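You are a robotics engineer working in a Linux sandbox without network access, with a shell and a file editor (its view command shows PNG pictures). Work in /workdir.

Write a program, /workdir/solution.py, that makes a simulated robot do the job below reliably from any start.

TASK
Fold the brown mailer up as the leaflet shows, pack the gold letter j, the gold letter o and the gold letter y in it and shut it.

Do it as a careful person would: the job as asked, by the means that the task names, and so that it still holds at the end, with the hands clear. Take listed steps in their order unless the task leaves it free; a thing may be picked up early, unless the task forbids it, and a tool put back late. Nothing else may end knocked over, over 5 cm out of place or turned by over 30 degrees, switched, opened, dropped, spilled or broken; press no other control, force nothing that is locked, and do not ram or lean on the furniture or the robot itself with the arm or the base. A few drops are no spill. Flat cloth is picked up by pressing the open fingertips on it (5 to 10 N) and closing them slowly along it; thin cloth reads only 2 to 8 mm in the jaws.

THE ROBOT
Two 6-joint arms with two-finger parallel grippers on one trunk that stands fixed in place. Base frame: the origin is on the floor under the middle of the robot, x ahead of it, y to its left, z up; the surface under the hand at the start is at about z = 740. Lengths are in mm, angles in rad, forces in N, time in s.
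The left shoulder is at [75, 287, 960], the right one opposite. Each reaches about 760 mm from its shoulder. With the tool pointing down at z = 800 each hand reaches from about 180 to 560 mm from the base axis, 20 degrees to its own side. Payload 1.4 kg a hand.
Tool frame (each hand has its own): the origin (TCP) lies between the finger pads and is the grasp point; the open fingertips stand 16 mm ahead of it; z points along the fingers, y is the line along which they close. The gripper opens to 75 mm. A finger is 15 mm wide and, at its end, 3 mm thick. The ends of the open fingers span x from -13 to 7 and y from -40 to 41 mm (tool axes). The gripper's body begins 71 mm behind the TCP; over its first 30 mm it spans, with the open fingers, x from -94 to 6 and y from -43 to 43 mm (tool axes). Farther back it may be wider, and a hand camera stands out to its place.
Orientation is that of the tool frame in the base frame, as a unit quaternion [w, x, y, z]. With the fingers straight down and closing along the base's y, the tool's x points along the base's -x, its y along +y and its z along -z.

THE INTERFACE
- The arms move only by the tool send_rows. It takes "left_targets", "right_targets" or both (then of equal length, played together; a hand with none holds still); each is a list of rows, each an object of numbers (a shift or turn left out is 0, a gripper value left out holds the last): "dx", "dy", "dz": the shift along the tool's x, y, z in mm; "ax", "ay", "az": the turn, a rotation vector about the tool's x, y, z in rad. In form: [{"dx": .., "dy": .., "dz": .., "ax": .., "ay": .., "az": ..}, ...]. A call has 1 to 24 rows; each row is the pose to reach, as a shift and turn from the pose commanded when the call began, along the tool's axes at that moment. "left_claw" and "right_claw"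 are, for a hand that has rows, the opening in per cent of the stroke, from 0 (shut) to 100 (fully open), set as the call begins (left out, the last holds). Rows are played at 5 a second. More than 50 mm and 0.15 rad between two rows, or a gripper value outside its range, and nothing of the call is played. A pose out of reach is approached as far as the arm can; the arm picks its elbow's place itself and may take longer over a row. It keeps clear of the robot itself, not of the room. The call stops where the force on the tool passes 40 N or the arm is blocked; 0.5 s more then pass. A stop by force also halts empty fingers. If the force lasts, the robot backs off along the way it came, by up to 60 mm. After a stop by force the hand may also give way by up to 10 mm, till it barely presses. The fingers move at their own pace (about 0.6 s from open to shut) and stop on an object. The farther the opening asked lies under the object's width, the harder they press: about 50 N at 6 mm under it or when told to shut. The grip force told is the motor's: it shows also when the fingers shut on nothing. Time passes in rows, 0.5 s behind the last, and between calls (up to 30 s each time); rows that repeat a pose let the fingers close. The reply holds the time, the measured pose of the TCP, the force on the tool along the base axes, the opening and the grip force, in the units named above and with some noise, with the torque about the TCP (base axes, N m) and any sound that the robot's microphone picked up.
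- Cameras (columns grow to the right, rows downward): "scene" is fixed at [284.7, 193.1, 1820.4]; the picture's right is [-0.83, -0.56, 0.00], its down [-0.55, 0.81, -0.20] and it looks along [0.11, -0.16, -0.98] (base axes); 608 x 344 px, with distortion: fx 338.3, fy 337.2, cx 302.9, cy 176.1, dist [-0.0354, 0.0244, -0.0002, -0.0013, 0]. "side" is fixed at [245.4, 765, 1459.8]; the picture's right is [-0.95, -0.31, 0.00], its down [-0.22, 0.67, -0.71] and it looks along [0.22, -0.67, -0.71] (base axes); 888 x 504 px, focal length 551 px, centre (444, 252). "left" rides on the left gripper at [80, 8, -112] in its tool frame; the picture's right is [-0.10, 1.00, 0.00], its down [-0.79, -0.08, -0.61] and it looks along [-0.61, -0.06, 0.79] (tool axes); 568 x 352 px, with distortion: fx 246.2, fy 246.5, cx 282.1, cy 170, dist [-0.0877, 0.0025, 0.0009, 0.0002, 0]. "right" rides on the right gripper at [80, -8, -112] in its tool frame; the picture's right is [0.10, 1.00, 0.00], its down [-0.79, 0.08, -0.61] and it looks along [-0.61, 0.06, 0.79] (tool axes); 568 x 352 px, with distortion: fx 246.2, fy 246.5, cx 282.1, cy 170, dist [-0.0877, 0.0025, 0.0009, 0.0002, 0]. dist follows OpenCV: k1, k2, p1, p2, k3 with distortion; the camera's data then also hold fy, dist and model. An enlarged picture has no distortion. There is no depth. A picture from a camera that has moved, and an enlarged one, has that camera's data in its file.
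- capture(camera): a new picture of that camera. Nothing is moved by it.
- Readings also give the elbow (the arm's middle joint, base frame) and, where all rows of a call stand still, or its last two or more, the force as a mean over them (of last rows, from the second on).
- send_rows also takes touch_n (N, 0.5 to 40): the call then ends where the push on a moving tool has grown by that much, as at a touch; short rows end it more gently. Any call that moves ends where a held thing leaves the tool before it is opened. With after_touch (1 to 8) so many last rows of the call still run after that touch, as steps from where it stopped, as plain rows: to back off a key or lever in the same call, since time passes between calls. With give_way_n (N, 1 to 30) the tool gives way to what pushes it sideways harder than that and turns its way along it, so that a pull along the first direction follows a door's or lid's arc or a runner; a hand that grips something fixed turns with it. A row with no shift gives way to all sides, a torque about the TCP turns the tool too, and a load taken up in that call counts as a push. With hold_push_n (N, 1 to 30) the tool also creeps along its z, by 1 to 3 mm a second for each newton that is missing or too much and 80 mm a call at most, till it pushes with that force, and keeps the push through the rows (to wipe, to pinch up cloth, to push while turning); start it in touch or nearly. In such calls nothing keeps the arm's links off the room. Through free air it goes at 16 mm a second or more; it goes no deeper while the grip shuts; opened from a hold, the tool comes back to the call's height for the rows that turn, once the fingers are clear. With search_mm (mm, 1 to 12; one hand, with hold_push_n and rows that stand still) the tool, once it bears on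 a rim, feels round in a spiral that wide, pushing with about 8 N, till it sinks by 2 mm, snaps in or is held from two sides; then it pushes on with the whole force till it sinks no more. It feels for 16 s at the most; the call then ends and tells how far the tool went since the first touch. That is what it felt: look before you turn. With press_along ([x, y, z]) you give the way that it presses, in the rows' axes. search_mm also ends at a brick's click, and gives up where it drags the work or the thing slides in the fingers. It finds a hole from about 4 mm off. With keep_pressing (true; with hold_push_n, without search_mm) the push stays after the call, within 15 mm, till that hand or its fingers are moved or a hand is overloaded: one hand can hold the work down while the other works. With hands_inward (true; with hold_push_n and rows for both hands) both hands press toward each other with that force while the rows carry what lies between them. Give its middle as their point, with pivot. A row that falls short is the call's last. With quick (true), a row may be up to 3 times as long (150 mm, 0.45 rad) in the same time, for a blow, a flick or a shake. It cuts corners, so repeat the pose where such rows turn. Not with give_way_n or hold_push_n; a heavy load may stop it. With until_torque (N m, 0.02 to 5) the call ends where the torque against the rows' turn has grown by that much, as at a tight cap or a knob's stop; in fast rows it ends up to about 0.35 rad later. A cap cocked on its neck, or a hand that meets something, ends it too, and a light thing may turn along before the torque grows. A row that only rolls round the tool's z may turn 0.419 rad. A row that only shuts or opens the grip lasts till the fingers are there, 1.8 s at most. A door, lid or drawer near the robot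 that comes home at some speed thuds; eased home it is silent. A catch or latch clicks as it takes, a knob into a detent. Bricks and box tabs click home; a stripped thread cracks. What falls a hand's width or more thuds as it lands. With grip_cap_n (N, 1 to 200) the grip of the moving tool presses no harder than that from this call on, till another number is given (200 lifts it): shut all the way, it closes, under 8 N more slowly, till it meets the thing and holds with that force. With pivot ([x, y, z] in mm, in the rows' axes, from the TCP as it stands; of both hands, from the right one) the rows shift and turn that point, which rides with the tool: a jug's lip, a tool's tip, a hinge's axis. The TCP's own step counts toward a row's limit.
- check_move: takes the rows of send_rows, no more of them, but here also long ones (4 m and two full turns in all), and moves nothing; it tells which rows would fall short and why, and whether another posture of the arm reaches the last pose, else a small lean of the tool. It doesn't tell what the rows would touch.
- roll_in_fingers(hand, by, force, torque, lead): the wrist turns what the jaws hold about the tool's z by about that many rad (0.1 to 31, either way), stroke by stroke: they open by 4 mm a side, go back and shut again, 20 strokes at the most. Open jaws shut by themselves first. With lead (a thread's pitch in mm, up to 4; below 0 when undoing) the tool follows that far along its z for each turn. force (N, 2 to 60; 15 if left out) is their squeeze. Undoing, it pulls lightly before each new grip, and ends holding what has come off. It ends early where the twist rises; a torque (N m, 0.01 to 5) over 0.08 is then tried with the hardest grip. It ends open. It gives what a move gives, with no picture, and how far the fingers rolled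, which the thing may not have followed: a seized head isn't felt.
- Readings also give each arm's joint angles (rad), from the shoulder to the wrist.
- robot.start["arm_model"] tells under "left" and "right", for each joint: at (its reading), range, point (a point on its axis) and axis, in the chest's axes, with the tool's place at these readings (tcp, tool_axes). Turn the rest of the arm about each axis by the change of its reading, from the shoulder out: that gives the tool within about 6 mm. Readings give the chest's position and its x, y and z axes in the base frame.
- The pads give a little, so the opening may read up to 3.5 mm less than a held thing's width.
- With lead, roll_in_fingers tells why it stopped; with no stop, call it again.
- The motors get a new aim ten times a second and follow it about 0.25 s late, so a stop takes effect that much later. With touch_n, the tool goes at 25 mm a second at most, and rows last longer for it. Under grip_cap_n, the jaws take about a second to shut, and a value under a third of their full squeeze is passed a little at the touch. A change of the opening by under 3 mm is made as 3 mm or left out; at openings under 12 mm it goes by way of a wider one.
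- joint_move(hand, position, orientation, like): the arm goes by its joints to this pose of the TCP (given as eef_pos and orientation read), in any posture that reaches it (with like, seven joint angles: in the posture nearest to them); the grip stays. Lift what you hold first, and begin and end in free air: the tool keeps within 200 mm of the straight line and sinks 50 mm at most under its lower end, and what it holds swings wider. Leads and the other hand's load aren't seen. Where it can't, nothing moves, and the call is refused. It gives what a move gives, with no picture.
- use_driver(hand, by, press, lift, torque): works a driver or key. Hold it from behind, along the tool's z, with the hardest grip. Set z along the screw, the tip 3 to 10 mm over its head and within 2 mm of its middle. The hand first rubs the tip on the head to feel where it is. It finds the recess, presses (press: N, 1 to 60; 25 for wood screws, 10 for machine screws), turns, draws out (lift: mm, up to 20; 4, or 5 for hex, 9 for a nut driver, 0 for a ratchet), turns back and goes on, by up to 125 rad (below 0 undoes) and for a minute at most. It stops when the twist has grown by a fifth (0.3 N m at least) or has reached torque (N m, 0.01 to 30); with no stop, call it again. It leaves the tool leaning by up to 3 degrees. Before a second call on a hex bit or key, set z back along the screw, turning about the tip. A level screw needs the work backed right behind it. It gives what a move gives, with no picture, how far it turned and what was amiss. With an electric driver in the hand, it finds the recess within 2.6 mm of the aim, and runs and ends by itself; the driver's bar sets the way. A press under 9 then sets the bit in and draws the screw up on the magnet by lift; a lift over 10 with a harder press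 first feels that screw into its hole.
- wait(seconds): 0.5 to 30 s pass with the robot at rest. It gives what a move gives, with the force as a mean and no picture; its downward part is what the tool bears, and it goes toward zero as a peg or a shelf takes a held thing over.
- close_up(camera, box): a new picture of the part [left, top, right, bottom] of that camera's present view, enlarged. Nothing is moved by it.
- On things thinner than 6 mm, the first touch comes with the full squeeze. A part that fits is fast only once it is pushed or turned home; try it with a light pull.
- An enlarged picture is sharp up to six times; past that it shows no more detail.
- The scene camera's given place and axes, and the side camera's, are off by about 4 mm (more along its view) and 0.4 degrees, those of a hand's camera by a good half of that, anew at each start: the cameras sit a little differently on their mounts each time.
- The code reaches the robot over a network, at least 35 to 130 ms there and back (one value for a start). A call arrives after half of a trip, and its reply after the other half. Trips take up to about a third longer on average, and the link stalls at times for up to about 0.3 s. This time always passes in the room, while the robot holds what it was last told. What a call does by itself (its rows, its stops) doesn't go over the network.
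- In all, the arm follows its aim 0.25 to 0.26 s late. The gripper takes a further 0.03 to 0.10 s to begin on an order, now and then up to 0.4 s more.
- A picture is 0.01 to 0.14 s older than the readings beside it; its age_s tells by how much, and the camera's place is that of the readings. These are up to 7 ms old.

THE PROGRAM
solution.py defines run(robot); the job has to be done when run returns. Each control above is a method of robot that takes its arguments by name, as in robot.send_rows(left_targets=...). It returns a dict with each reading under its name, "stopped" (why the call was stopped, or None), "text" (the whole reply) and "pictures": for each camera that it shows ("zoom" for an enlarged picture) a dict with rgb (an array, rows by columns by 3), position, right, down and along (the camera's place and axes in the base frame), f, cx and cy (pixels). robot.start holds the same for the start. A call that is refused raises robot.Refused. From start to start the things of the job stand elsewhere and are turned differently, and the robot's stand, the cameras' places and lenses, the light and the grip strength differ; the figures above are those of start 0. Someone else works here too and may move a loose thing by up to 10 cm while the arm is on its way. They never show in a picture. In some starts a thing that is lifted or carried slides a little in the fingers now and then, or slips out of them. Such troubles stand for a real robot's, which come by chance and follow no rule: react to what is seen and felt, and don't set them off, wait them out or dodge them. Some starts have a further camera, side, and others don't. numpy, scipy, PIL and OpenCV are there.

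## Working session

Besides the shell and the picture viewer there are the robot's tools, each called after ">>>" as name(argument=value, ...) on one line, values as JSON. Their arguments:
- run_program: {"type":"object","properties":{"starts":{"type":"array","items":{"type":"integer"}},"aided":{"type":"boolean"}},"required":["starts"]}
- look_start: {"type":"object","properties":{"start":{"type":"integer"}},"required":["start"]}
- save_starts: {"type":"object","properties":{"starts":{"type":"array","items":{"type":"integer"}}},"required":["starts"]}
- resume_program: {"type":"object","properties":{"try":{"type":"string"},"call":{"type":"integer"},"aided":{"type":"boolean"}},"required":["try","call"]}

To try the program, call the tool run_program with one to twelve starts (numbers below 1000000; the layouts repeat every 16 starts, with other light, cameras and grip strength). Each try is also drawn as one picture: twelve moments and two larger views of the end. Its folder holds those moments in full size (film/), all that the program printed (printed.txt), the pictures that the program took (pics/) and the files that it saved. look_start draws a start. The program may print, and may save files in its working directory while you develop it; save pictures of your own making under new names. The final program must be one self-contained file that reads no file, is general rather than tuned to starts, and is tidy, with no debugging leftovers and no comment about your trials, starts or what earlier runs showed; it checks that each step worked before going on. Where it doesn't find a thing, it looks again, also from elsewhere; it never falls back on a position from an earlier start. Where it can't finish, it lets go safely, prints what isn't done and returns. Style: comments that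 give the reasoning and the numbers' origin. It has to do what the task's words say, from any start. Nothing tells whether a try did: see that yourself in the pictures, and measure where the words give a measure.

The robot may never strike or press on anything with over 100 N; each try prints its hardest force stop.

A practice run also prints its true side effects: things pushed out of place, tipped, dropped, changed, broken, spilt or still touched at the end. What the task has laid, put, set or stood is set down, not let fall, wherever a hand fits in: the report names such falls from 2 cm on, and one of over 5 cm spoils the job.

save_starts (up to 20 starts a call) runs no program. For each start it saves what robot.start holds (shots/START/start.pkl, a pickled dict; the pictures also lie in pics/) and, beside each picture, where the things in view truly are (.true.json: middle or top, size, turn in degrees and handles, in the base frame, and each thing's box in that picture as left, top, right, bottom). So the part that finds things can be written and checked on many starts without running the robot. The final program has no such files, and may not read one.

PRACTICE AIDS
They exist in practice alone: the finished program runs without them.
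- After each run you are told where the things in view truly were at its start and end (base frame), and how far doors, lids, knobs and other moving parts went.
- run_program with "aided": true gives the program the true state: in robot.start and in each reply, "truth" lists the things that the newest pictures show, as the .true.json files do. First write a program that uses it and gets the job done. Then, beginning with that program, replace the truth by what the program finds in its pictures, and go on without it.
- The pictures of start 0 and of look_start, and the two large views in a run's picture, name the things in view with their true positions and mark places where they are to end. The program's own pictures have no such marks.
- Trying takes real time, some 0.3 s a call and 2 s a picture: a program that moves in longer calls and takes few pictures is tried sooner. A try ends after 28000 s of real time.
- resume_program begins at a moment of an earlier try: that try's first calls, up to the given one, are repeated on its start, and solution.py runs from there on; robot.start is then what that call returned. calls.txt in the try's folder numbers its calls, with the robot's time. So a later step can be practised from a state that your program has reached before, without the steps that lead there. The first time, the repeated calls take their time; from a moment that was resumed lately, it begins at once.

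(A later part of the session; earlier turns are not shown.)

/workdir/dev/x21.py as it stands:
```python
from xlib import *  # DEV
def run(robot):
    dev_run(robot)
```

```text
truly, parts that move: brown mailer right front ear turns from 90 (shut) to 0 (open) degrees: -0 at the start, -0 to 172 on the way, 88.3 at the end; brown mailer right outer wall turns from 90 (shut) to 0 (open) degrees: 0 at the start, -0.1 to 90.4 on the way, 55.3 at the end; brown mailer right wall top turns from 90 (shut) to 0 (open) degrees: 0 at the start, -0.5 to 63.5 on the way, 34.9 at the end; brown mailer front wall turns from 90 (shut) to 0 (open) degrees: 0 at the start, -4.1 to 88.2 on the way, 87.8 at the end; brown mailer right inner wall turns from 90 (shut) to 0 (open) degrees: 0 at the start, 0 to 140.9 on the way, 78.2 at the end; brown mailer right back ear turns from 90 (shut) to 0 (open) degrees: 0 at the start, 0 to 171.2 on the way, 89.4 at the end; brown mailer back wall turns from 90 (shut) to 0 (open) degrees: -0 at the start, -1 to 91.1 on the way, 88.3 at the end; brown mailer left front ear turns from 90 (shut) to 0 (open) degrees: -0 at the start, -0 to 172 on the way, 89.5 at the end
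Setback in raising front and back and locking the left wall: the mailer has been moved.
Setback in raising front and back and locking the left wall: the mailer has been moved.
Setback in raising front and back and locking the left wall: the mailer has been moved.
Setback in locking the right wall: the tabs did not click.
Setback in locking the right wall: a pose was out of the right arm's reach.
Setback in locking the right wall: the mailer does not look as it should.
Setback in locking the right wall: a pose was out of the right arm's reach.
Setback in locking the right wall: the mailer does not look as it should.
Setback in locking the right wall: a pose was out of the right arm's reach.
Setback in locking the right wall: the mailer does not look as it should.
Setback in locking the right wall: a pose was out of the right arm's reach.
STOPPED 505 build_right_wall Unfinished('locking the right wall did not work in four attempts')

start 105: the program ran to its end; ended at 128 s after 79 calls; force stops 0; side effects: none; picture: runs/049_start105/film.png
truly, at the start (base frame, mm): brown mailer middle [282.0, 52.0, 741.0], turned -106.0 degrees; gold letter j middle [532.0, -318.0, 757.0], turned -100.0 degrees; brown mailer inside top [285.0, 51.0, 743.0], turned -106.0 degrees; gold letter o middle [445.0, -302.0, 757.0], turned -100.0 degrees; gold letter y middle [359.0, -287.0, 757.0], turned -100.0 degrees; brown mailer right outer wall middle [244.0, -79.0, 741.0], turned to 0.0 degrees (shut 90.0, open 0.0); brown mailer right back ear middle [341.0, -93.0, 741.0], turned to 0.0 degrees (shut 90.0, open 0.0); brown mailer back wall middle [377.0, 24.0, 741.0], turned to -0.0 degrees (shut 90.0, open 0.0); brown mailer right wall top middle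 [232.0, -118.0, 741.0], turned to 0.0 degrees (shut 90.0, open 0.0); order board middle [445.0, -302.0, 744.0], turned -100.0 degrees; brown mailer right front ear middle [154.0, -39.0, 741.0], turned to -0.0 degrees (shut 90.0, open 0.0); brown mailer front wall middle [187.0, 79.0, 741.0], turned to 0.0 degrees (shut 90.0, open 0.0); brown mailer right inner wall middle [221.0, -157.0, 741.0], turned to 0.0 degrees (shut 90.0, open 0.0); brown mailer right lid wing middle [438.0, -114.0, 741.0], turned to 0.0 degrees (shut 90.0, open 0.0); brown mailer lid middle [470.0, -3.0, 741.0], turned to -0.0 degrees (shut 90.0, open 0.0); brown mailer left outer wall middle [320.0, 182.0, 741.0], turned to 0.0 degrees (shut 90.0, open 0.0)
truly, at the end (base frame, mm): brown mailer middle [282.0, 52.0, 741.0], turned -106.0 degrees; gold letter j middle [532.0, -318.0, 757.0], turned -100.0 degrees; brown mailer inside top [285.0, 51.0, 743.0], turned -106.0 degrees; gold letter o middle [445.0, -302.0, 757.0], turned -100.0 degrees; gold letter y middle [359.0, -287.0, 757.0], turned -100.0 degrees; brown mailer left inner wall middle [342.0, 260.0, 741.0], turned to 0.0 degrees (shut 90.0, open 0.0); brown mailer left front ear middle [222.0, 197.0, 741.0], turned to -0.0 degrees (shut 90.0, open 0.0); brown mailer left wall top middle [331.0, 221.0, 741.0], turned to 0.0 degrees (shut 90.0, open 0.0); order board middle [445.0, -302.0, 744.0], turned -100.0 degrees
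truly, parts that move: brown mailer right outer wall turns from 90 (shut) to 0 (open) degrees: 0 at the start, 0 to 0 on the way, 0 at the end; brown mailer right back ear turns from 90 (shut) to 0 (open) degrees: 0 at the start, 0 to 0 on the way, 0 at the end; brown mailer back wall turns from 90 (shut) to 0 (open) degrees: -0 at the start, -0 to -0 on the way, -0 at the end; brown mailer right wall top turns from 90 (shut) to 0 (open) degrees: 0 at the start, 0 to 0 on the way, 0 at the end; brown mailer right front ear turns from 90 (shut) to 0 (open) degrees: -0 at the start, -0 to -0 on the way, -0 at the end; brown mailer front wall turns from 90 (shut) to 0 (open) degrees: 0 at the start, 0 to 0 on the way, 0 at the end; brown mailer right inner wall turns from 90 (shut) to 0 (open) degrees: 0 at the start, 0 to 0 on the way, 0 at the end; brown mailer right lid wing turns from 90 (shut) to 0 (open) degrees: 0 at the start, 0 to 0 on the way, 0 at the end
STOPPED 79  Unfinished("the left hand's camera does not make out the blank")

start 106: the program ran to its end; ended at 779 s after 410 calls; force stops 0; side effects: joy box right front ear is still touched; joy box right inner is still touched; picture: runs/049_start106/film.png
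truly, at the start (base frame, mm): brown mailer middle [358.0, 59.0, 741.0], turned -82.0 degrees; gold letter j middle [638.0, -324.0, 757.0], turned -109.0 degrees; brown mailer inside top [362.0, 60.0, 743.0], turned -82.0 degrees; gold letter o middle [554.0, -295.0, 757.0], turned -109.0 degrees; gold letter y middle [471.0, -267.0, 757.0], turned -109.0 degrees; brown mailer front wall middle [260.0, 46.0, 741.0], turned to 0.0 degrees (shut 90.0, open 0.0); brown mailer right front ear middle [278.0, -75.0, 741.0], turned to 0.0 degrees (shut 90.0, open 0.0); brown mailer right outer wall middle [376.0, -75.0, 741.0], turned to 0.0 degrees (shut 90.0, open 0.0); brown mailer right inner wall middle [387.0, -156.0, 741.0], turned to 0.0 degrees (shut 90.0, open 0.0); brown mailer left front ear middle [245.0, 168.0, 741.0], turned to -0.0 degrees (shut 90.0, open 0.0); brown mailer right wall top middle [382.0, -116.0, 741.0], turned to 0.0 degrees (shut 90.0, open 0.0); brown mailer left outer wall middle [340.0, 194.0, 741.0], turned to 0.0 degrees (shut 90.0, open 0.0); brown mailer back wall middle [457.0, 72.0, 741.0], turned to -0.0 degrees (shut 90.0, open 0.0); brown mailer right back ear middle [471.0, -49.0, 741.0], turned to 0.0 degrees (shut 90.0, open 0.0); brown mailer left wall top middle [335.0, 235.0, 741.0], turned to 0.0 degrees (shut 90.0, open 0.0); brown mailer left back ear middle [439.0, 194.0, 741.0], turned to 0.0 degrees (shut 90.0, open 0.0)
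truly, at the end (base frame, mm): brown mailer middle [180.0, -580.0, 864.0], turned -22.0 degrees; gold letter j middle [638.0, -324.0, 757.0], turned -109.0 degrees; brown mailer inside top [182.0, -576.0, 863.0], turned -22.0 degrees; gold letter o middle [554.0, -295.0, 757.0], turned -109.0 degrees; gold letter y middle [475.0, -287.0, 757.0], turned -60.0 degrees; brown mailer right front ear middle [134.0, -621.0, 993.0], turned to 58.6 degrees (shut 90.0, open 0.0); brown mailer right outer wall middle [233.0, -606.0, 986.0], turned to -13.2 degrees (shut 90.0, open 0.0); brown mailer front wall middle [100.0, -628.0, 887.0], turned to 23.6 degrees (shut 90.0, open 0.0); brown mailer right wall top middle [252.0, -619.0, 1019.0], turned to -0.4 degrees (shut 90.0, open 0.0); brown mailer right back ear middle [242.0, -516.0, 955.0], turned to 86.1 degrees (shut 90.0, open 0.0); brown mailer right inner wall middle [264.0, -622.0, 1057.0], turned to 18.9 degrees (shut 90.0, open 0.0); brown mailer left front ear middle [61.0, -588.0, 803.0], turned to 85.4 degrees (shut 90.0, open 0.0); brown mailer back wall middle [233.0, -504.0, 855.0], turned to 42.6 degrees (shut 90.0, open 0.0); brown mailer left inner wall middle [96.0, -506.0, 776.0], turned to 72.3 degrees (shut 90.0, open 0.0); brown mailer left outer wall middle [121.0, -542.0, 756.0], turned to 42.8 degrees (shut 90.0, open 0.0); brown mailer right lid wing middle [293.0, -426.0, 969.0], turned to -0.5 degrees (shut 90.0, open 0.0)
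truly, parts that move: brown mailer front wall turns from 90 (shut) to 0 (open) degrees: 0 at the start, -3.9 to 90.8 on the way, 23.6 at the end; brown mailer right front ear turns from 90 (shut) to 0 (open) degrees: 0 at the start, 0 to 172 on the way, 58.6 at the end; brown mailer right outer wall turns from 90 (shut) to 0 (open) degrees: 0 at the start, -13.7 to 40.9 on the way, -13.2 at the end; brown mailer right inner wall turns from 90 (shut) to 0 (open) degrees: 0 at the start, 0 to 47.1 on the way, 18.9 at the end; brown mailer left front ear turns from 90 (shut) to 0 (open) degrees: -0 at the start, -0 to 172 on the way, 85.4 at the end; brown mailer right wall top turns from 90 (shut) to 0 (open) degrees: 0 at the start, -1.2 to 12.3 on the way, -0.4 at the end; brown mailer left outer wall turns from 90 (shut) to 0 (open) degrees: 0 at the start, -0.1 to 98.4 on the way, 42.8 at the end; brown mailer back wall turns from 90 (shut) to 0 (open) degrees: -0 at the start, -0.9 to 91.2 on the way, 42.6 at the end
Setback in raising front and back and locking the left wall: the tabs did not click.
Setback in raising front and back and locking the left wall: the mailer has been moved.
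Setback in raising front and back and locking the left wall: the mailer has been moved.
Setback in raising front and back and locking the left wall: the mailer does not look as it should.
STOPPED 410 build_left_wall Refused('it found no way there; nothing moved')

start 107: the program ran to its end; ended at 1222 s after 637 calls; force stops 0; side effects: none; picture: runs/049_start107/film.png
truly, at the start (base frame, mm): brown mailer middle [342.0, 130.0, 741.0], turned -72.0 degrees; gold letter j middle [621.0, -192.0, 757.0], turned -88.0 degrees; brown mailer inside top [345.0, 132.0, 743.0], turned -72.0 degrees; gold letter o middle [533.0, -194.0, 757.0], turned -88.0 degrees; gold letter y middle [445.0, -197.0, 757.0], turned -88.0 degrees; brown mailer front wall middle [248.0, 100.0, 741.0], turned to 0.0 degrees (shut 90.0, open 0.0); brown mailer left front ear middle [211.0, 217.0, 741.0], turned to -0.0 degrees (shut 90.0, open 0.0); brown mailer right front ear middle [286.0, -16.0, 741.0], turned to -0.0 degrees (shut 90.0, open 0.0); brown mailer left outer wall middle [300.0, 260.0, 741.0], turned to 0.0 degrees (shut 90.0, open 0.0); brown mailer right outer wall middle [383.0, 1.0, 741.0], turned to 0.0 degrees (shut 90.0, open 0.0); brown mailer back wall middle [436.0, 161.0, 741.0], turned to -0.0 degrees (shut 90.0, open 0.0); brown mailer left wall top middle [288.0, 299.0, 741.0], turned to 0.0 degrees (shut 90.0, open 0.0); brown mailer right wall top middle [396.0, -38.0, 741.0], turned to 0.0 degrees (shut 90.0, open 0.0); brown mailer left back ear middle [397.0, 277.0, 741.0], turned to 0.0 degrees (shut 90.0, open 0.0); brown mailer right back ear middle [472.0, 43.0, 741.0], turned to 0.0 degrees (shut 90.0, open 0.0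); brown mailer left inner wall middle [275.0, 337.0, 741.0], turned to 0.0 degrees (shut 90.0, open 0.0)
truly, at the end (base frame, mm): brown mailer middle [393.0, 188.0, 741.0], turned -63.0 degrees; gold letter j middle [621.0, -192.0, 757.0], turned -88.0 degrees; brown mailer inside top [397.0, 190.0, 743.0], turned -63.0 degrees; gold letter o middle [533.0, -194.0, 757.0], turned -88.0 degrees; gold letter y middle [445.0, -197.0, 757.0], turned -88.0 degrees; brown mailer left lid wing middle [401.0, 321.0, 876.0], turned to 0.6 degrees (shut 90.0, open 0.0); brown mailer left wall top middle [350.0, 272.0, 817.0], turned to 78.4 degrees (shut 90.0, open 0.0); brown mailer left outer wall middle [348.0, 275.0, 779.0], turned to 89.7 degrees (shut 90.0, open 0.0); brown mailer left front ear middle [320.0, 257.0, 777.0], turned to 89.6 degrees (shut 90.0, open 0.0); brown mailer left inner wall middle [351.0, 269.0, 781.0], turned to 101.0 degrees (shut 90.0, open 0.0); brown mailer left back ear middle [381.0, 289.0, 779.0], turned to 89.6 degrees (shut 90.0, open 0.0); brown mailer tuck flap middle [459.0, 222.0, 970.0], turned to 0.1 degrees (shut 90.0, open 0.0); brown mailer lid middle [454.0, 219.0, 876.0], turned to -1.1 degrees (shut 90.0, open 0.0)
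truly, parts that move: brown mailer front wall turns from 90 (shut) to 0 (open) degrees: 0 at the start, -4.5 to 91.1 on the way, 90.9 at the end; brown mailer left front ear turns from 90 (shut) to 0 (open) degrees: -0 at the start, -0 to 172 on the way, 89.6 at the end; brown mailer right front ear turns from 90 (shut) to 0 (open) degrees: -0 at the start, -0 to 171.8 on the way, 84.4 at the end; brown mailer left outer wall turns from 90 (shut) to 0 (open) degrees: 0 at the start, -0.1 to 96.1 on the way, 89.7 at the end; brown mailer right outer wall turns from 90 (shut) to 0 (open) degrees: 0 at the start, -0.2 to 44.7 on the way, 13.1 at the end; brown mailer back wall turns from 90 (shut) to 0 (open) degrees: -0 at the start, -1 to 90.6 on the way, 87.6 at the end; brown mailer left wall top turns from 90 (shut) to 0 (open) degrees: 0 at the start, -0.7 to 97.8 on the way, 78.4 at the end; brown mailer right wall top turns from 90 (shut) to 0 (open) degrees: 0 at the start, -1.5 to 11.2 on the way, 1.1 at the end
Setback in standing the other ears up: a panel's end slipped from the finger.
Setback in standing the other ears up: a panel's end slipped from the finger.
Setback in raising front and back and locking the left wall: the mailer has been moved.
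Setback in locking the right wall: the tabs did not click.
Setback in locking the right wall: the tabs did not click.
Setback in locking the right wall: the tabs did not click.
Setback in locking the right wall: the tabs did not click.
STOPPED 637 build_right_wall Unfinished('locking the right wall did not work in four attempts')
```

```bash
cd /workdir/runs; grep -v sighting 049_start103/log.txt | cut -c1-170 | head -90; echo; sed -n '/^2[6-8][0-9] /p' 047_start9/printed.txt
```

```text
4 frame [ 4.1 -5.4 -0.2]
4  look moved [-66.9 115.6  -0.2] err [0. 0. 0.] share 1.00 329
29 survey [333. 166.  -0.] 
50  * left hand out of reach, approached as far as the arm can: row 3 (row 3: the arm would meet the robot's body; short by 3.0 mm and 0.017 rad)
55 survey [333. 166.  -0.] 
80 survey [333. 166.  -0.] 
106 survey [333. 166.  -0.] 
106 == kept cal t=168 box[333. 166.  -0.] t0 
115 raised l [ 94. 110.  22.] F [-1. -1. 19.] w 53.0 Lbe=52
122 over l [89. 53.  9.] F [-0.  1.  3.] w 0.0 Lbe=172
127 survey [333. 166.  -0.] Lbe=93/90
127 == kept stand_first_ear t=218 box[333. 166.  -0.] t0 Lbe=90
136  look moved [-2.1 -3.4 -0.2] err [ 0.7  0.1 -0. ] share 0.97 220
143 raised l [-14. 203.  28.] F [-1.  1. 18.] w 66.5 Li=48
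153 raised l [   4. -202.   28.] F [ 0.  1. 19.] w 67.6 Ri=48
162 raised l [  96. -111.   24.] F [ 1. -1. 17.] w 50.5 Rbe=52
171 raised l [ -86. -111.   23.] F [ 2.  0. 19.] w 53.4 Rfe=52
180 raised l [-87. 110.  22.] F [ 0.  1. 18.] w 52.8 Lfe=52
191 over l [-83.  52.   9.] F [ 1. -0.  4.] w 0.0 Lfe=172
204 over r [-84. -51.  13.] F [-1. -2.  2.] w 0.0 Rfe=172
210 over r [ 91. -53.  11.] F [-4. -4.  2.] w 0.0 Rbe=172
215 survey [353. 198.  -1.] Lbe=92/89 Rbe=91/nan Rfe=91/nan Lfe=89/89
215 == kept stand_ears t=405 box[352. 199.  -0.] t0 Li=18 Lfe=89 Lbe=89
225 flap up l [  2.  57. 115.] F [-2.  1. -0.] w 0.0 box[352. 199.  -0.] t0 Li=30 Lt=6 Lo=99
238 flap up r [  -1. -152.  113.] F [-2. -3.  0.] w 0.0 box[352. 199.  -0.] t0 Ri=42 Rt=11 Ro=44
243 survey [352. 198.  -1.] Lo=45/45 Ro=18/nan
243 == kept crease_flaps t=466 box[352. 199.  -0.] t0 Li=21 Lfe=89 Lo=45 Lbe=89
252  look moved [-0.5 -4.4 -1.3] err [ 0.   0.3 -0.1] share 0.95 199
258 wall 0+51 lean 7 l [-81.  95.  55.] F [-0. -1.  1.] w 2.5 box[383. 186.  21.] t2 Lfe=90 F=46
267 wall 21+50 lean 16 l [-56.  95.  52.] F [-2.  1.  2.] w 2.5 box[384. 187.  21.] t2 Lfe=91 F=66
276 wall 34+46 lean 16 l [-45.  96.  48.] F [-1.  1.  2.] w 2.5 box[385. 188.  21.] t2 Lfe=90 F=75
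280 front held r [-19. -66.  79.] F [-1. -1.  6.] w 66.1 box[385. 189.  20.] t0 Rfe=89 F=77
283 front up r [-10. -65.  76.] F [-2. -1.  8.] w 66.1 box[385. 189.  20.] t0 Rfe=91 F=83
288  look moved [-3.  -7.8  1.6] err [-4.2 -8.5  2.3] share 0.72 133
292 wall 0+72 lean -19 l [ 61. 101.  53.] F [1. 2. 0.] w 2.5 box[384. 189.  21.] t2 Lbe=93 B=69
298  look moved [ 3.5  8.7 -0.7] err [-0.  -0.1  0.6] share 0.93 103
302 wall 27+65 lean -9 l [42. 94. 47.] F [ 0. -0.  1.] w 2.5 box[385. 189.  21.] t0 Lbe=90 B=90
303 both held r [ -6. -67.  68.] F [-3. -1. 13.] w 66.1 box[385. 189.  21.] t0 Rfe=89 Rbe=90 B=90
304 both held r [ -7. -67.  68.] F [ 0.  0. 13.] w 66.1 box[385. 189.  21.] t0 Rfe=89 Rbe=90 B=90
308 helper off l [ 39. 206. 162.] F [ 1. -1.  0.] w 30.4 box[385. 189.  21.] t0 F=86 B=90 Lid=-0
311  look moved [-1.6  0.6 -1.3] err [-2.6  0.8 -0.7] share 0.97 189
313 up l [-22. 117.  93.] F [-0.  1. -0.] w 34.4 box[384. 189.  21.] t0 Lt=2 Li=21 Lo=86
314 roll l [-23. 105.  91.] F [0. 1. 0.] w 34.4 Lt=6 Li=28 Lo=90
315 roll l [-23. 101.  88.] F [1. 2. 4.] w 34.4 Lt=12 Li=38 Lo=90
316 roll l [-23.  97.  83.] F [1. 2. 6.] w 34.6 Lt=21 Li=45 Lo=90
317 roll l [-23.  95.  76.] F [1. 0. 6.] w 34.8 Lt=38 Li=48 Lo=90
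318 roll l [-23.  96.  68.] F [ 1. -0.  4.] w 34.6 Lt=65 Lo=88 Li=46
319 fold l [-25.  91.  63.] F [ 1. -1.  3.] w 27.7 Lt=80 Li=45 Lo=86
320 fold l [-25.  89.  54.] F [-0. -1.  2.] w 27.9 Lt=92 Lo=89 Li=48
321 fold l [-22.  83.  46.] F [-0.  1.  2.] w 35.0 Lt=97 Li=43 Lo=89
322 fold l [-20.  80.  25.] F [-1. -0.  2.] w 38.2 Li=54 Lo=89 Lt=98
323 shut l [-17.  94.  21.] F [ 2. -3.  1.] w 8.9 box[385. 188.  21.] t0 Lo=90 Li=111 Lt=69
326 rolled l [-17.  92.  28.] F [-5. 11. 16.] w 10.8 box[386. 188.  21.] t3 Lo=90 Li=102 Lt=78
331  * heard: click, click
331 rolled l [-21.  93.  28.] F [-4. 13. 18.] w 10.4 box[385. 189.  21.] t3 Lo=90 Li=97 Lt=84
340 survey [385. 188.  21.] F=88/nan B=88/nan Lo=88/90 Lt=88/83 Li=88/97
340 == kept build_left_wall t=630 box[386. 189.  21.] t0 Lt=83 Lfe=90 Lo=90 Li=97 Lbe=90
345 wall held l [-18.  94.  23.] F [ 1. -1. -0.] w 8.7 box[386. 189.  21.] t0 
346  look moved [ 0.8  0.4 -0. ] err [-0.9  2.   0.3] share 1.00 207
349  look moved [3.2 2.7 0. ] err [-0.7  1.6  0.2] share 0.95 185
351 up r [ -21. -121.   94.] F [-1. -2.  0.] w 34.0 box[382. 171.  23.] t0 Ri=28 Rt=5 Ro=82
352 roll r [ -22. -103.   93.] F [-1. -2.  2.] w 34.0 Rt=6 Ri=29 Ro=90
353 roll r [-22. -97.  87.] F [-1. -2.  4.] w 34.0 Rt=13 Ri=43 Ro=90
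354 roll r [-23. -93.  81.] F [-1. -3.  5.] w 34.2 Rt=25 Ri=50 Ro=90
355 roll r [-23. -93.  74.] F [ 0. -1.  5.] w 34.4 Rt=31 Ri=63 Ro=90
356 roll r [-22. -97.  66.] F [ 1. -1.  5.] w 34.4 Rt=37 Ro=89 Ri=84
357 fold r [-24. -93.  60.] F [-0. -0.  4.] w 27.6 Rt=35 Ri=99 Ro=86
358 fold r [-33. -93.  40.] F [-1.  0.  1.] w 24.7 Ri=125 Ro=90 Rt=31
359 fold r [-30. -86.  43.] F [-3. -1.  1.] w 35.0 Ri=116 Ro=88 Rt=28
360 fold r [-23. -83.  31.] F [-1. -1.  2.] w 38.0 Ri=121 Ro=89 Rt=29
361 shut r [-20. -93.  24.] F [2. 1. 2.] w 13.3 box[382. 171.  23.] t0 Ro=90 Ri=127 Rt=47
364 rolled r [-15. -89.  26.] F [-5. -9. 10.] w 9.7 box[384. 177.  24.] t1 Ro=90 Ri=118 Rt=62
369 rolled r [-14. -90.  28.] F [-4. -8.  9.] w 9.7 box[386. 177.  24.] t2 Ro=90 Ri=118 Rt=62
374 rolled r [-15. -90.  28.] F [-2. -7. 10.] w 9.7 box[386. 177.  24.] t2 Ro=90 Ri=118 Rt=62
379 rolled r [-15. -90.  27.] F [-5. -8. 11.] w 9.7 box[387. 177.  24.] t2 Ro=90 Ri=118 Rt=62
384 rolled r [-15. -91.  27.] F [-4. -8. 11.] w 9.5 box[387. 177.  24.] t2 Ro=90 Ri=117 Rt=62
389 rolled r [-15. -90.  26.] F [-5. -8. 10.] w 9.7 box[387. 177.  24.] t2 Ro=90 Ri=118 Rt=62
394 rolled r [-15. -90.  28.] F [-3. -8. 10.] w 9.7 box[386. 177.  24.] t2 Ro=90 Ri=117 Rt=62
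395 !! retreat Setback('the tabs did not click') ['build_right_wall', 'roll_in', 'seat_tabs'] box[387. 177.  24.] t2 Rfe=90 Lfe=90 Lo=90 Li=98 Ro=90 Ri=119 Lt=82 Rt=61 Lb
405  * right hand out of reach, approached as far as the arm can: row 8 (row 8: joint 4 at its end (1 is at the shoulder); short by 23.0 mm and 0.052 rad)
405 !! retreat Setback("a pose was out of the right arm's reach") ['<lambda>', 'wall_stands', 'survey', 'find_mailer'] box[ 371. -102.    7.] t90 Rfe=88 Ro=52 Rt=35 Ri=70
407  * right hand out of reach, approached as far as the arm can: row 1 (row 1: joint 4 at its end (1 is at the shoulder); short by 14.0 mm and 0.0 rad)
414 !! retreat Setback('the mailer does not look as it should') ['build_right_wall', 'hold_wall', 'approach', 'look'] box[ 371. -102.    7.] t90 Lfe=90 Lo=90 Li=97 Lt=82 
421  * right hand out of reach, approached as far as the arm can: row 8 (row 8: joint 4 at its end (1 is at the shoulder); short by 22.0 mm and 0.052 rad)
421 !! retreat Setback("a pose was out of the right arm's reach") ['<lambda>', 'wall_stands', 'survey', 'find_mailer'] box[ 371. -102.    7.] t90 Rfe=88 Ro=52 Rt=35 Ri=70
423  * right hand out of reach, approached as far as the arm can: row 1 (row 1: joint 4 at its end (1 is at the shoulder); short by 13.0 mm and 0.0 rad)
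429 !! retreat Setback('the mailer does not look as it should') ['build_right_wall', 'hold_wall', 'approach', 'look'] box[ 371. -102.    7.] t90 Lfe=90 Lo=90 Li=97 Lt=82 
436  * right hand out of reach, approached as far as the arm can: row 8 (row 8: joint 4 at its end (1 is at the shoulder); short by 22.0 mm and 0.052 rad)
436 !! retreat Setback("a pose was out of the right arm's reach") ['<lambda>', 'wall_stands', 'survey', 'find_mailer'] box[ 371. -102.    7.] t90 Rfe=88 Ro=52 Rt=35 Ri=70
438  * right hand out of reach, approached as far as the arm can: row 1 (row 1: joint 4 at its end (1 is at the shoulder); short by 15.0 mm and 0.0 rad)

268  box off [5.8 6.3 0. ]
269 up r [ -22. -120.   93.] F [-3. -2. -1.] w 34.4 box[382, 176, 742] y22 t1 Ri=25 Ro=83 Rt=4
270 roll r [ -22. -104.   92.] F [-1. -3.  2.] w 34.3 Rt=7 Ri=30 Ro=90
271 roll r [ -23. -100.   89.] F [ 1. -3.  4.] w 34.4 Rt=13 Ri=40 Ro=90
272 roll r [-23. -96.  84.] F [ 1. -2.  5.] w 34.6 Rt=24 Ri=45 Ro=90
273 roll r [-23. -94.  77.] F [ 1. -0.  5.] w 34.6 Rt=43 Ri=45 Ro=90
274 roll r [-23. -97.  64.] F [1. 1. 5.] w 34.6 Rt=85 Ri=42 Ro=87
275 fold r [-26. -90.  58.] F [0. 0. 3.] w 27.8 Rt=91 Ri=45 Ro=88
276 fold r [-31. -91.  45.] F [ 1. -0.  2.] w 25.1 Rt=98 Ri=56 Ro=89
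277 fold r [-29. -85.  43.] F [-6. -3.  1.] w 35.3 Ri=46 Ro=89 Rt=97
278 fold r [-22. -82.  32.] F [-4. -1.  2.] w 38.4 Ri=51 Ro=89 Rt=98
279 shut r [-18. -91.  25.] F [-4. -1.  3.] w 22.0 box[381, 175, 742] y23 t0 Ri=79 Ro=89 Rt=87
282 rolled r [-14. -88.  29.] F [ -7. -10.  12.] w 9.5 box[384, 182, 744] y23 t1 Ri=103 Ro=90 Rt=78
287 rolled r [-18. -90.  24.] F [-4. -8.  9.] w 9.4 box[386, 181, 746] y24 t3 Ri=96 Ro=90 Rt=84
```

```bash
cd /workdir/dev; wc -l k*.py xlib.py x21.py; cat k1_geom.py k2_model.py
```

```text
  155 k1_geom.py
  102 k2_model.py
  156 k3_vision.py
  241 k4_arm.py
  169 k5_letters.py
  118 k6_work.py
  184 k7_look.py
  375 k8_fold.py
  261 k9_job.py
  110 xlib.py
    3 x21.py
 1874 total
import contextlib
import itertools
import re

import numpy as np
import cv2
from scipy.ndimage import map_coordinates
from scipy.optimize import least_squares
from scipy.spatial import cKDTree
from scipy.spatial.transform import Rotation

TABLE = 740.0          # height of the table top
DEG = np.pi / 180


# --------------------------------------------------------------------------
# Poses are 4 x 4 matrices, in mm.
# --------------------------------------------------------------------------

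def rot(vector):
    angle = float(np.linalg.norm(vector))
    if angle < 1e-12:
        return np.eye(3)
    x, y, z = np.asarray(vector, float) / angle
    k = np.array([[0, -z, y], [z, 0, -x], [-y, x, 0]])
    return np.eye(3) + np.sin(angle) * k + (1 - np.cos(angle)) * k @ k


def rx(a):
    return np.array([[1, 0, 0], [0, np.cos(a), -np.sin(a)], [0, np.sin(a), np.cos(a)]])


def ry(a):
    return np.array([[np.cos(a), 0, np.sin(a)], [0, 1, 0], [-np.sin(a), 0, np.cos(a)]])


def rz(a):
    return np.array([[np.cos(a), -np.sin(a), 0], [np.sin(a), np.cos(a), 0], [0, 0, 1]])


def rotvec(matrix):
    return Rotation.from_matrix(matrix).as_rotvec()


def unit(vector):
    vector = np.asarray(vector, float)
    return vector / np.linalg.norm(vector)


def pose(position=(0, 0, 0), matrix=None):
    result = np.eye(4)
    result[:3, 3] = position
    if matrix is not None:
        result[:3, :3] = matrix
    return result


def inv(t):
    return pose(-t[:3, :3].T @ t[:3, 3], t[:3, :3].T)


def apply(t, points):
    return np.asarray(points, float) @ t[:3, :3].T + t[:3, 3]


def twist(x):
    return pose(x[:3], rot(x[3:]))


def untwist(t):
    return np.r_[t[:3, 3], rotvec(t[:3, :3])]


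def shifted(t, offset):
    return pose(offset) @ t


def between(a, b, share):
    turn = rotvec(a[:3, :3].T @ b[:3, :3])
    return pose(a[:3, 3] + share * (b[:3, 3] - a[:3, 3]), a[:3, :3] @ rot(share * turn))


def gap(a, b, radius=100):
    """How far two poses are apart, at most, for a point within radius of their origin."""
    step = untwist(inv(a) @ b)
    return np.linalg.norm(step[:3]) + radius * np.linalg.norm(step[3:])


def hinge(point, axis, angle):
    matrix = rot(np.asarray(axis, float) * angle)
    return pose(np.asarray(point, float) - matrix @ point, matrix)


def from_quaternion(q):
    return Rotation.from_quat([q[1], q[2], q[3], q[0]]).as_matrix()


def to_quaternion(matrix):
    x, y, z, w = Rotation.from_matrix(matrix).as_quat()
    return [float(w), float(x), float(y), float(z)]


# --------------------------------------------------------------------------
# The arm.  Lengths and ranges are those of robot.start["arm_model"].
# Joints: swing, shoulder, elbow, wrist pitch, wrist yaw, roll, with the signs
# made alike for both arms.  side is +1 for the left and -1 for the right.
# --------------------------------------------------------------------------

UPPER_ARM, FOREARM, FOREARM_KINK, WRIST_LINK = 264.0, 252.2, 0.2402, 74.0
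WRIST_TO_TCP = np.array([44.0, 0.0, 166.4])
JOINT_LOW = np.array([-2.5, -1.53, 0.24, -1.535, -1.535, -2.059])
JOINT_HIGH = np.array([2.5, 2.05, 3.05, 1.535, 1.535, 2.059])


def arm_root(side):
    return np.array([60.0, 300.0 * side, 960.0])


def arm_points(side, q):
    """Shoulder, elbow, wrist pitch joint, wrist centre, and the tool's pose."""
    swing = rz(q[0])
    angles = (q[1], q[1] + q[2] - FOREARM_KINK, q[1] + q[2] + q[3])
    points = [arm_root(side) + 20 * swing[:, 0]]
    for length, angle in zip((UPPER_ARM, FOREARM, WRIST_LINK), angles):
        points.append(points[-1] + length * (swing @ [np.sin(angle), 0, np.cos(angle)]))
    matrix = swing @ ry(angles[2]) @ rx(q[4]) @ rz(q[5])
    return points, pose(points[-1] + matrix @ WRIST_TO_TCP, matrix)


def forward(side, q):
    return arm_points(side, q)[1]


def inverse(side, tool):
    """Joint angles for a tool pose, and how far (rad) they are inside their ranges."""
    wrist = tool[:3, 3] - tool[:3, :3] @ WRIST_TO_TCP - arm_root(side)
    swing = np.arctan2(wrist[1], wrist[0])
    local = rz(-swing) @ tool[:3, :3]
    pitch = np.arctan2(local[0, 2], local[2, 2]) % (2 * np.pi)
    yaw = -np.arcsin(np.clip(local[1, 2], -1, 1))
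    roll = np.arctan2(local[1, 0], local[1, 1])
    out = np.hypot(wrist[0], wrist[1]) - 20 - WRIST_LINK * np.sin(pitch)
    up = wrist[2] - WRIST_LINK * np.cos(pitch)
    span = np.hypot(out, up)
    bend = np.arccos(np.clip((span ** 2 - UPPER_ARM ** 2 - FOREARM ** 2) / (2 * UPPER_ARM * FOREARM), -1, 1))
    shoulder = np.arctan2(out, up) - np.arctan2(FOREARM * np.sin(bend), UPPER_ARM + FOREARM * np.cos(bend))
    elbow = bend + FOREARM_KINK
    q = np.array([swing, shoulder, elbow, pitch - shoulder - elbow, yaw, roll])
    stretch = (UPPER_ARM + FOREARM - span) / 150
    return q, min((q - JOINT_LOW).min(), (JOINT_HIGH - q).min(), stretch)


def read_joints(reply, hand, side):
    q = reply[hand + "_joint angles"]
    return np.array([-side * q[0], q[1], q[3], q[4], -side * (q[5] - np.pi / 2), -side * q[6]])
from k1_geom import *  # DEV

# --------------------------------------------------------------------------
# The mailer.  Its frame has the origin on the table under the middle of the
# floor, u toward the lid, v to the left.  The figures were measured on
# enlarged pictures of the flat blank; the creases lie in the card's mid-plane.
# --------------------------------------------------------------------------

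CARD = 3.0
WALL_U, WALL_HEIGHT = 61.5, 74.5          # creases of the front and back wall
EAR_V, EAR_END = 95.0, 152.3
SIDE_V, RIM_V, INNER_V, SIDE_END = 98.3, 173.3, 180.1, 252.5
LID_U, TUCK_U, TUCK_END = 136.0, 256.0, 324.7
WING_V, WING_END = 86.0, 152.0


def mirrored(half):
    return half + [(u, -v) for u, v in reversed(half)]


def make_panels():
    """name: (parent, a point of the crease, its axis, corners when flat)."""
    panels = {
        "floor": (None, None, None, mirrored([(-WALL_U, SIDE_V), (WALL_U, SIDE_V)])),
        "front": ("floor", (-WALL_U, 0), (0, 1),
                  mirrored([(-127.3, 5), (-131, 8.7), (-LID_U, 10), (-LID_U, EAR_V), (-WALL_U, EAR_V)])),
        "back": ("floor", (WALL_U, 0), (0, -1), mirrored([(WALL_U, EAR_V), (LID_U, EAR_V)])),
        "lid": ("back", (LID_U, 0), (0, -1), mirrored([(LID_U, WING_V), (TUCK_U, WING_V)])),
        "tuck": ("lid", (TUCK_U, 0), (0, -1),
                 mirrored([(TUCK_U, 82), (304.7, 82), (312.4, 80.5), (318.8, 76.1), (323.2, 69.7), (TUCK_END, 62)])),
    }
    ear = [(134, EAR_V), (132, 127.7), (118, EAR_END), (68.3, EAR_END), (64.3, 148.3), (64.3, EAR_V)]
    wing = [(139, WING_V), (142, 103), (150, 118), (160, 129.5), (170, 139), (189, WING_END), (225.7, WING_END),
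            (249.4, WING_V)]
    inner = [(58.3, INNER_V), (55.7, SIDE_END), (44, SIDE_END), (42.5, 255.7), (22, 255.7), (20.5, SIDE_END)]
    for s in (1, -1):
        for name, parent, crease, corners in (
                ("front ear", "front", EAR_V, [(-u, v) for u, v in ear]),
                ("back ear", "back", EAR_V, ear),
                ("wing", "lid", WING_V, wing),
                ("outer", "floor", SIDE_V, [(-62.5, SIDE_V), (-62.5, RIM_V), (62.5, RIM_V), (62.5, SIDE_V)]),
                ("rim", ("outer", s), RIM_V, [(-58.5, RIM_V), (-58.3, INNER_V), (58.3, INNER_V), (58.5, RIM_V)]),
                ("inner", ("rim", s), INNER_V,
                 inner + [(-u, v) for u, v in reversed(inner)])):
            panels[name, s] = (parent, (0, s * crease), (s, 0), [(u, s * v) for u, v in corners])
    return panels


PANELS = make_panels()


def panel_poses(angles):
    """Where each panel has gone from its flat place, for crease angles in degrees."""
    poses = {"floor": np.eye(4)}
    for name, (parent, point, axis, _) in PANELS.items():
        if parent is not None:
            poses[name] = poses[parent] @ hinge(np.array([*point, CARD / 2]), (*axis, 0), angles.get(name, 0) * DEG)
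    return poses


def card_clearance(points, angles):
    """Least distance of points to the panels that are off the table, each taken as a rectangle."""
    least = np.inf
    for name, place in panel_poses(angles).items():
        if not np.allclose(place, np.eye(4)):
            corners, local = np.array(PANELS[name][3]), apply(inv(place), points)
            beyond = np.maximum([*corners.min(0), 0] - local, local - [*corners.max(0), CARD])
            least = min(least, np.linalg.norm(np.maximum(beyond, 0), axis=1).min())
    return least


def panel_edge(corners):
    """Points every 5 mm round a panel, and the edge's direction there (zero within 3 mm of a corner)."""
    corners = np.c_[corners, np.zeros(len(corners))]
    points, directions = [], []
    for a, b in zip(corners, np.roll(corners, -1, 0)):
        length = np.linalg.norm(b - a)
        steps = np.linspace(3, length - 3, int(length / 5)) if length > 10 else []
        points += [a] + [a + s * unit(b - a) for s in steps]
        directions += [np.zeros(3)] + [unit(b - a)] * len(steps)
    return np.array(points), np.array(directions)


EDGES = {name: panel_edge(panel[3]) for name, panel in PANELS.items()}


def edge_points(box, angles):
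    """For each panel, the points of its edge on its lower and on its upper face."""
    return [apply(box @ place, EDGES[name][0] + [[[0, 0, 0]], [[0, 0, CARD]]])
            for name, place in panel_poses(angles).items()]


def edge_directions(box, angles):
    return np.concatenate([EDGES[name][1] @ (box @ place)[:3, :3].T for name, place in panel_poses(angles).items()])


def station(x, y, degrees):
    return pose([x, y, TABLE], rz(degrees * DEG))


def heading_of(place):
    return np.degrees(np.arctan2(place[1, 0], place[0, 0]))
```

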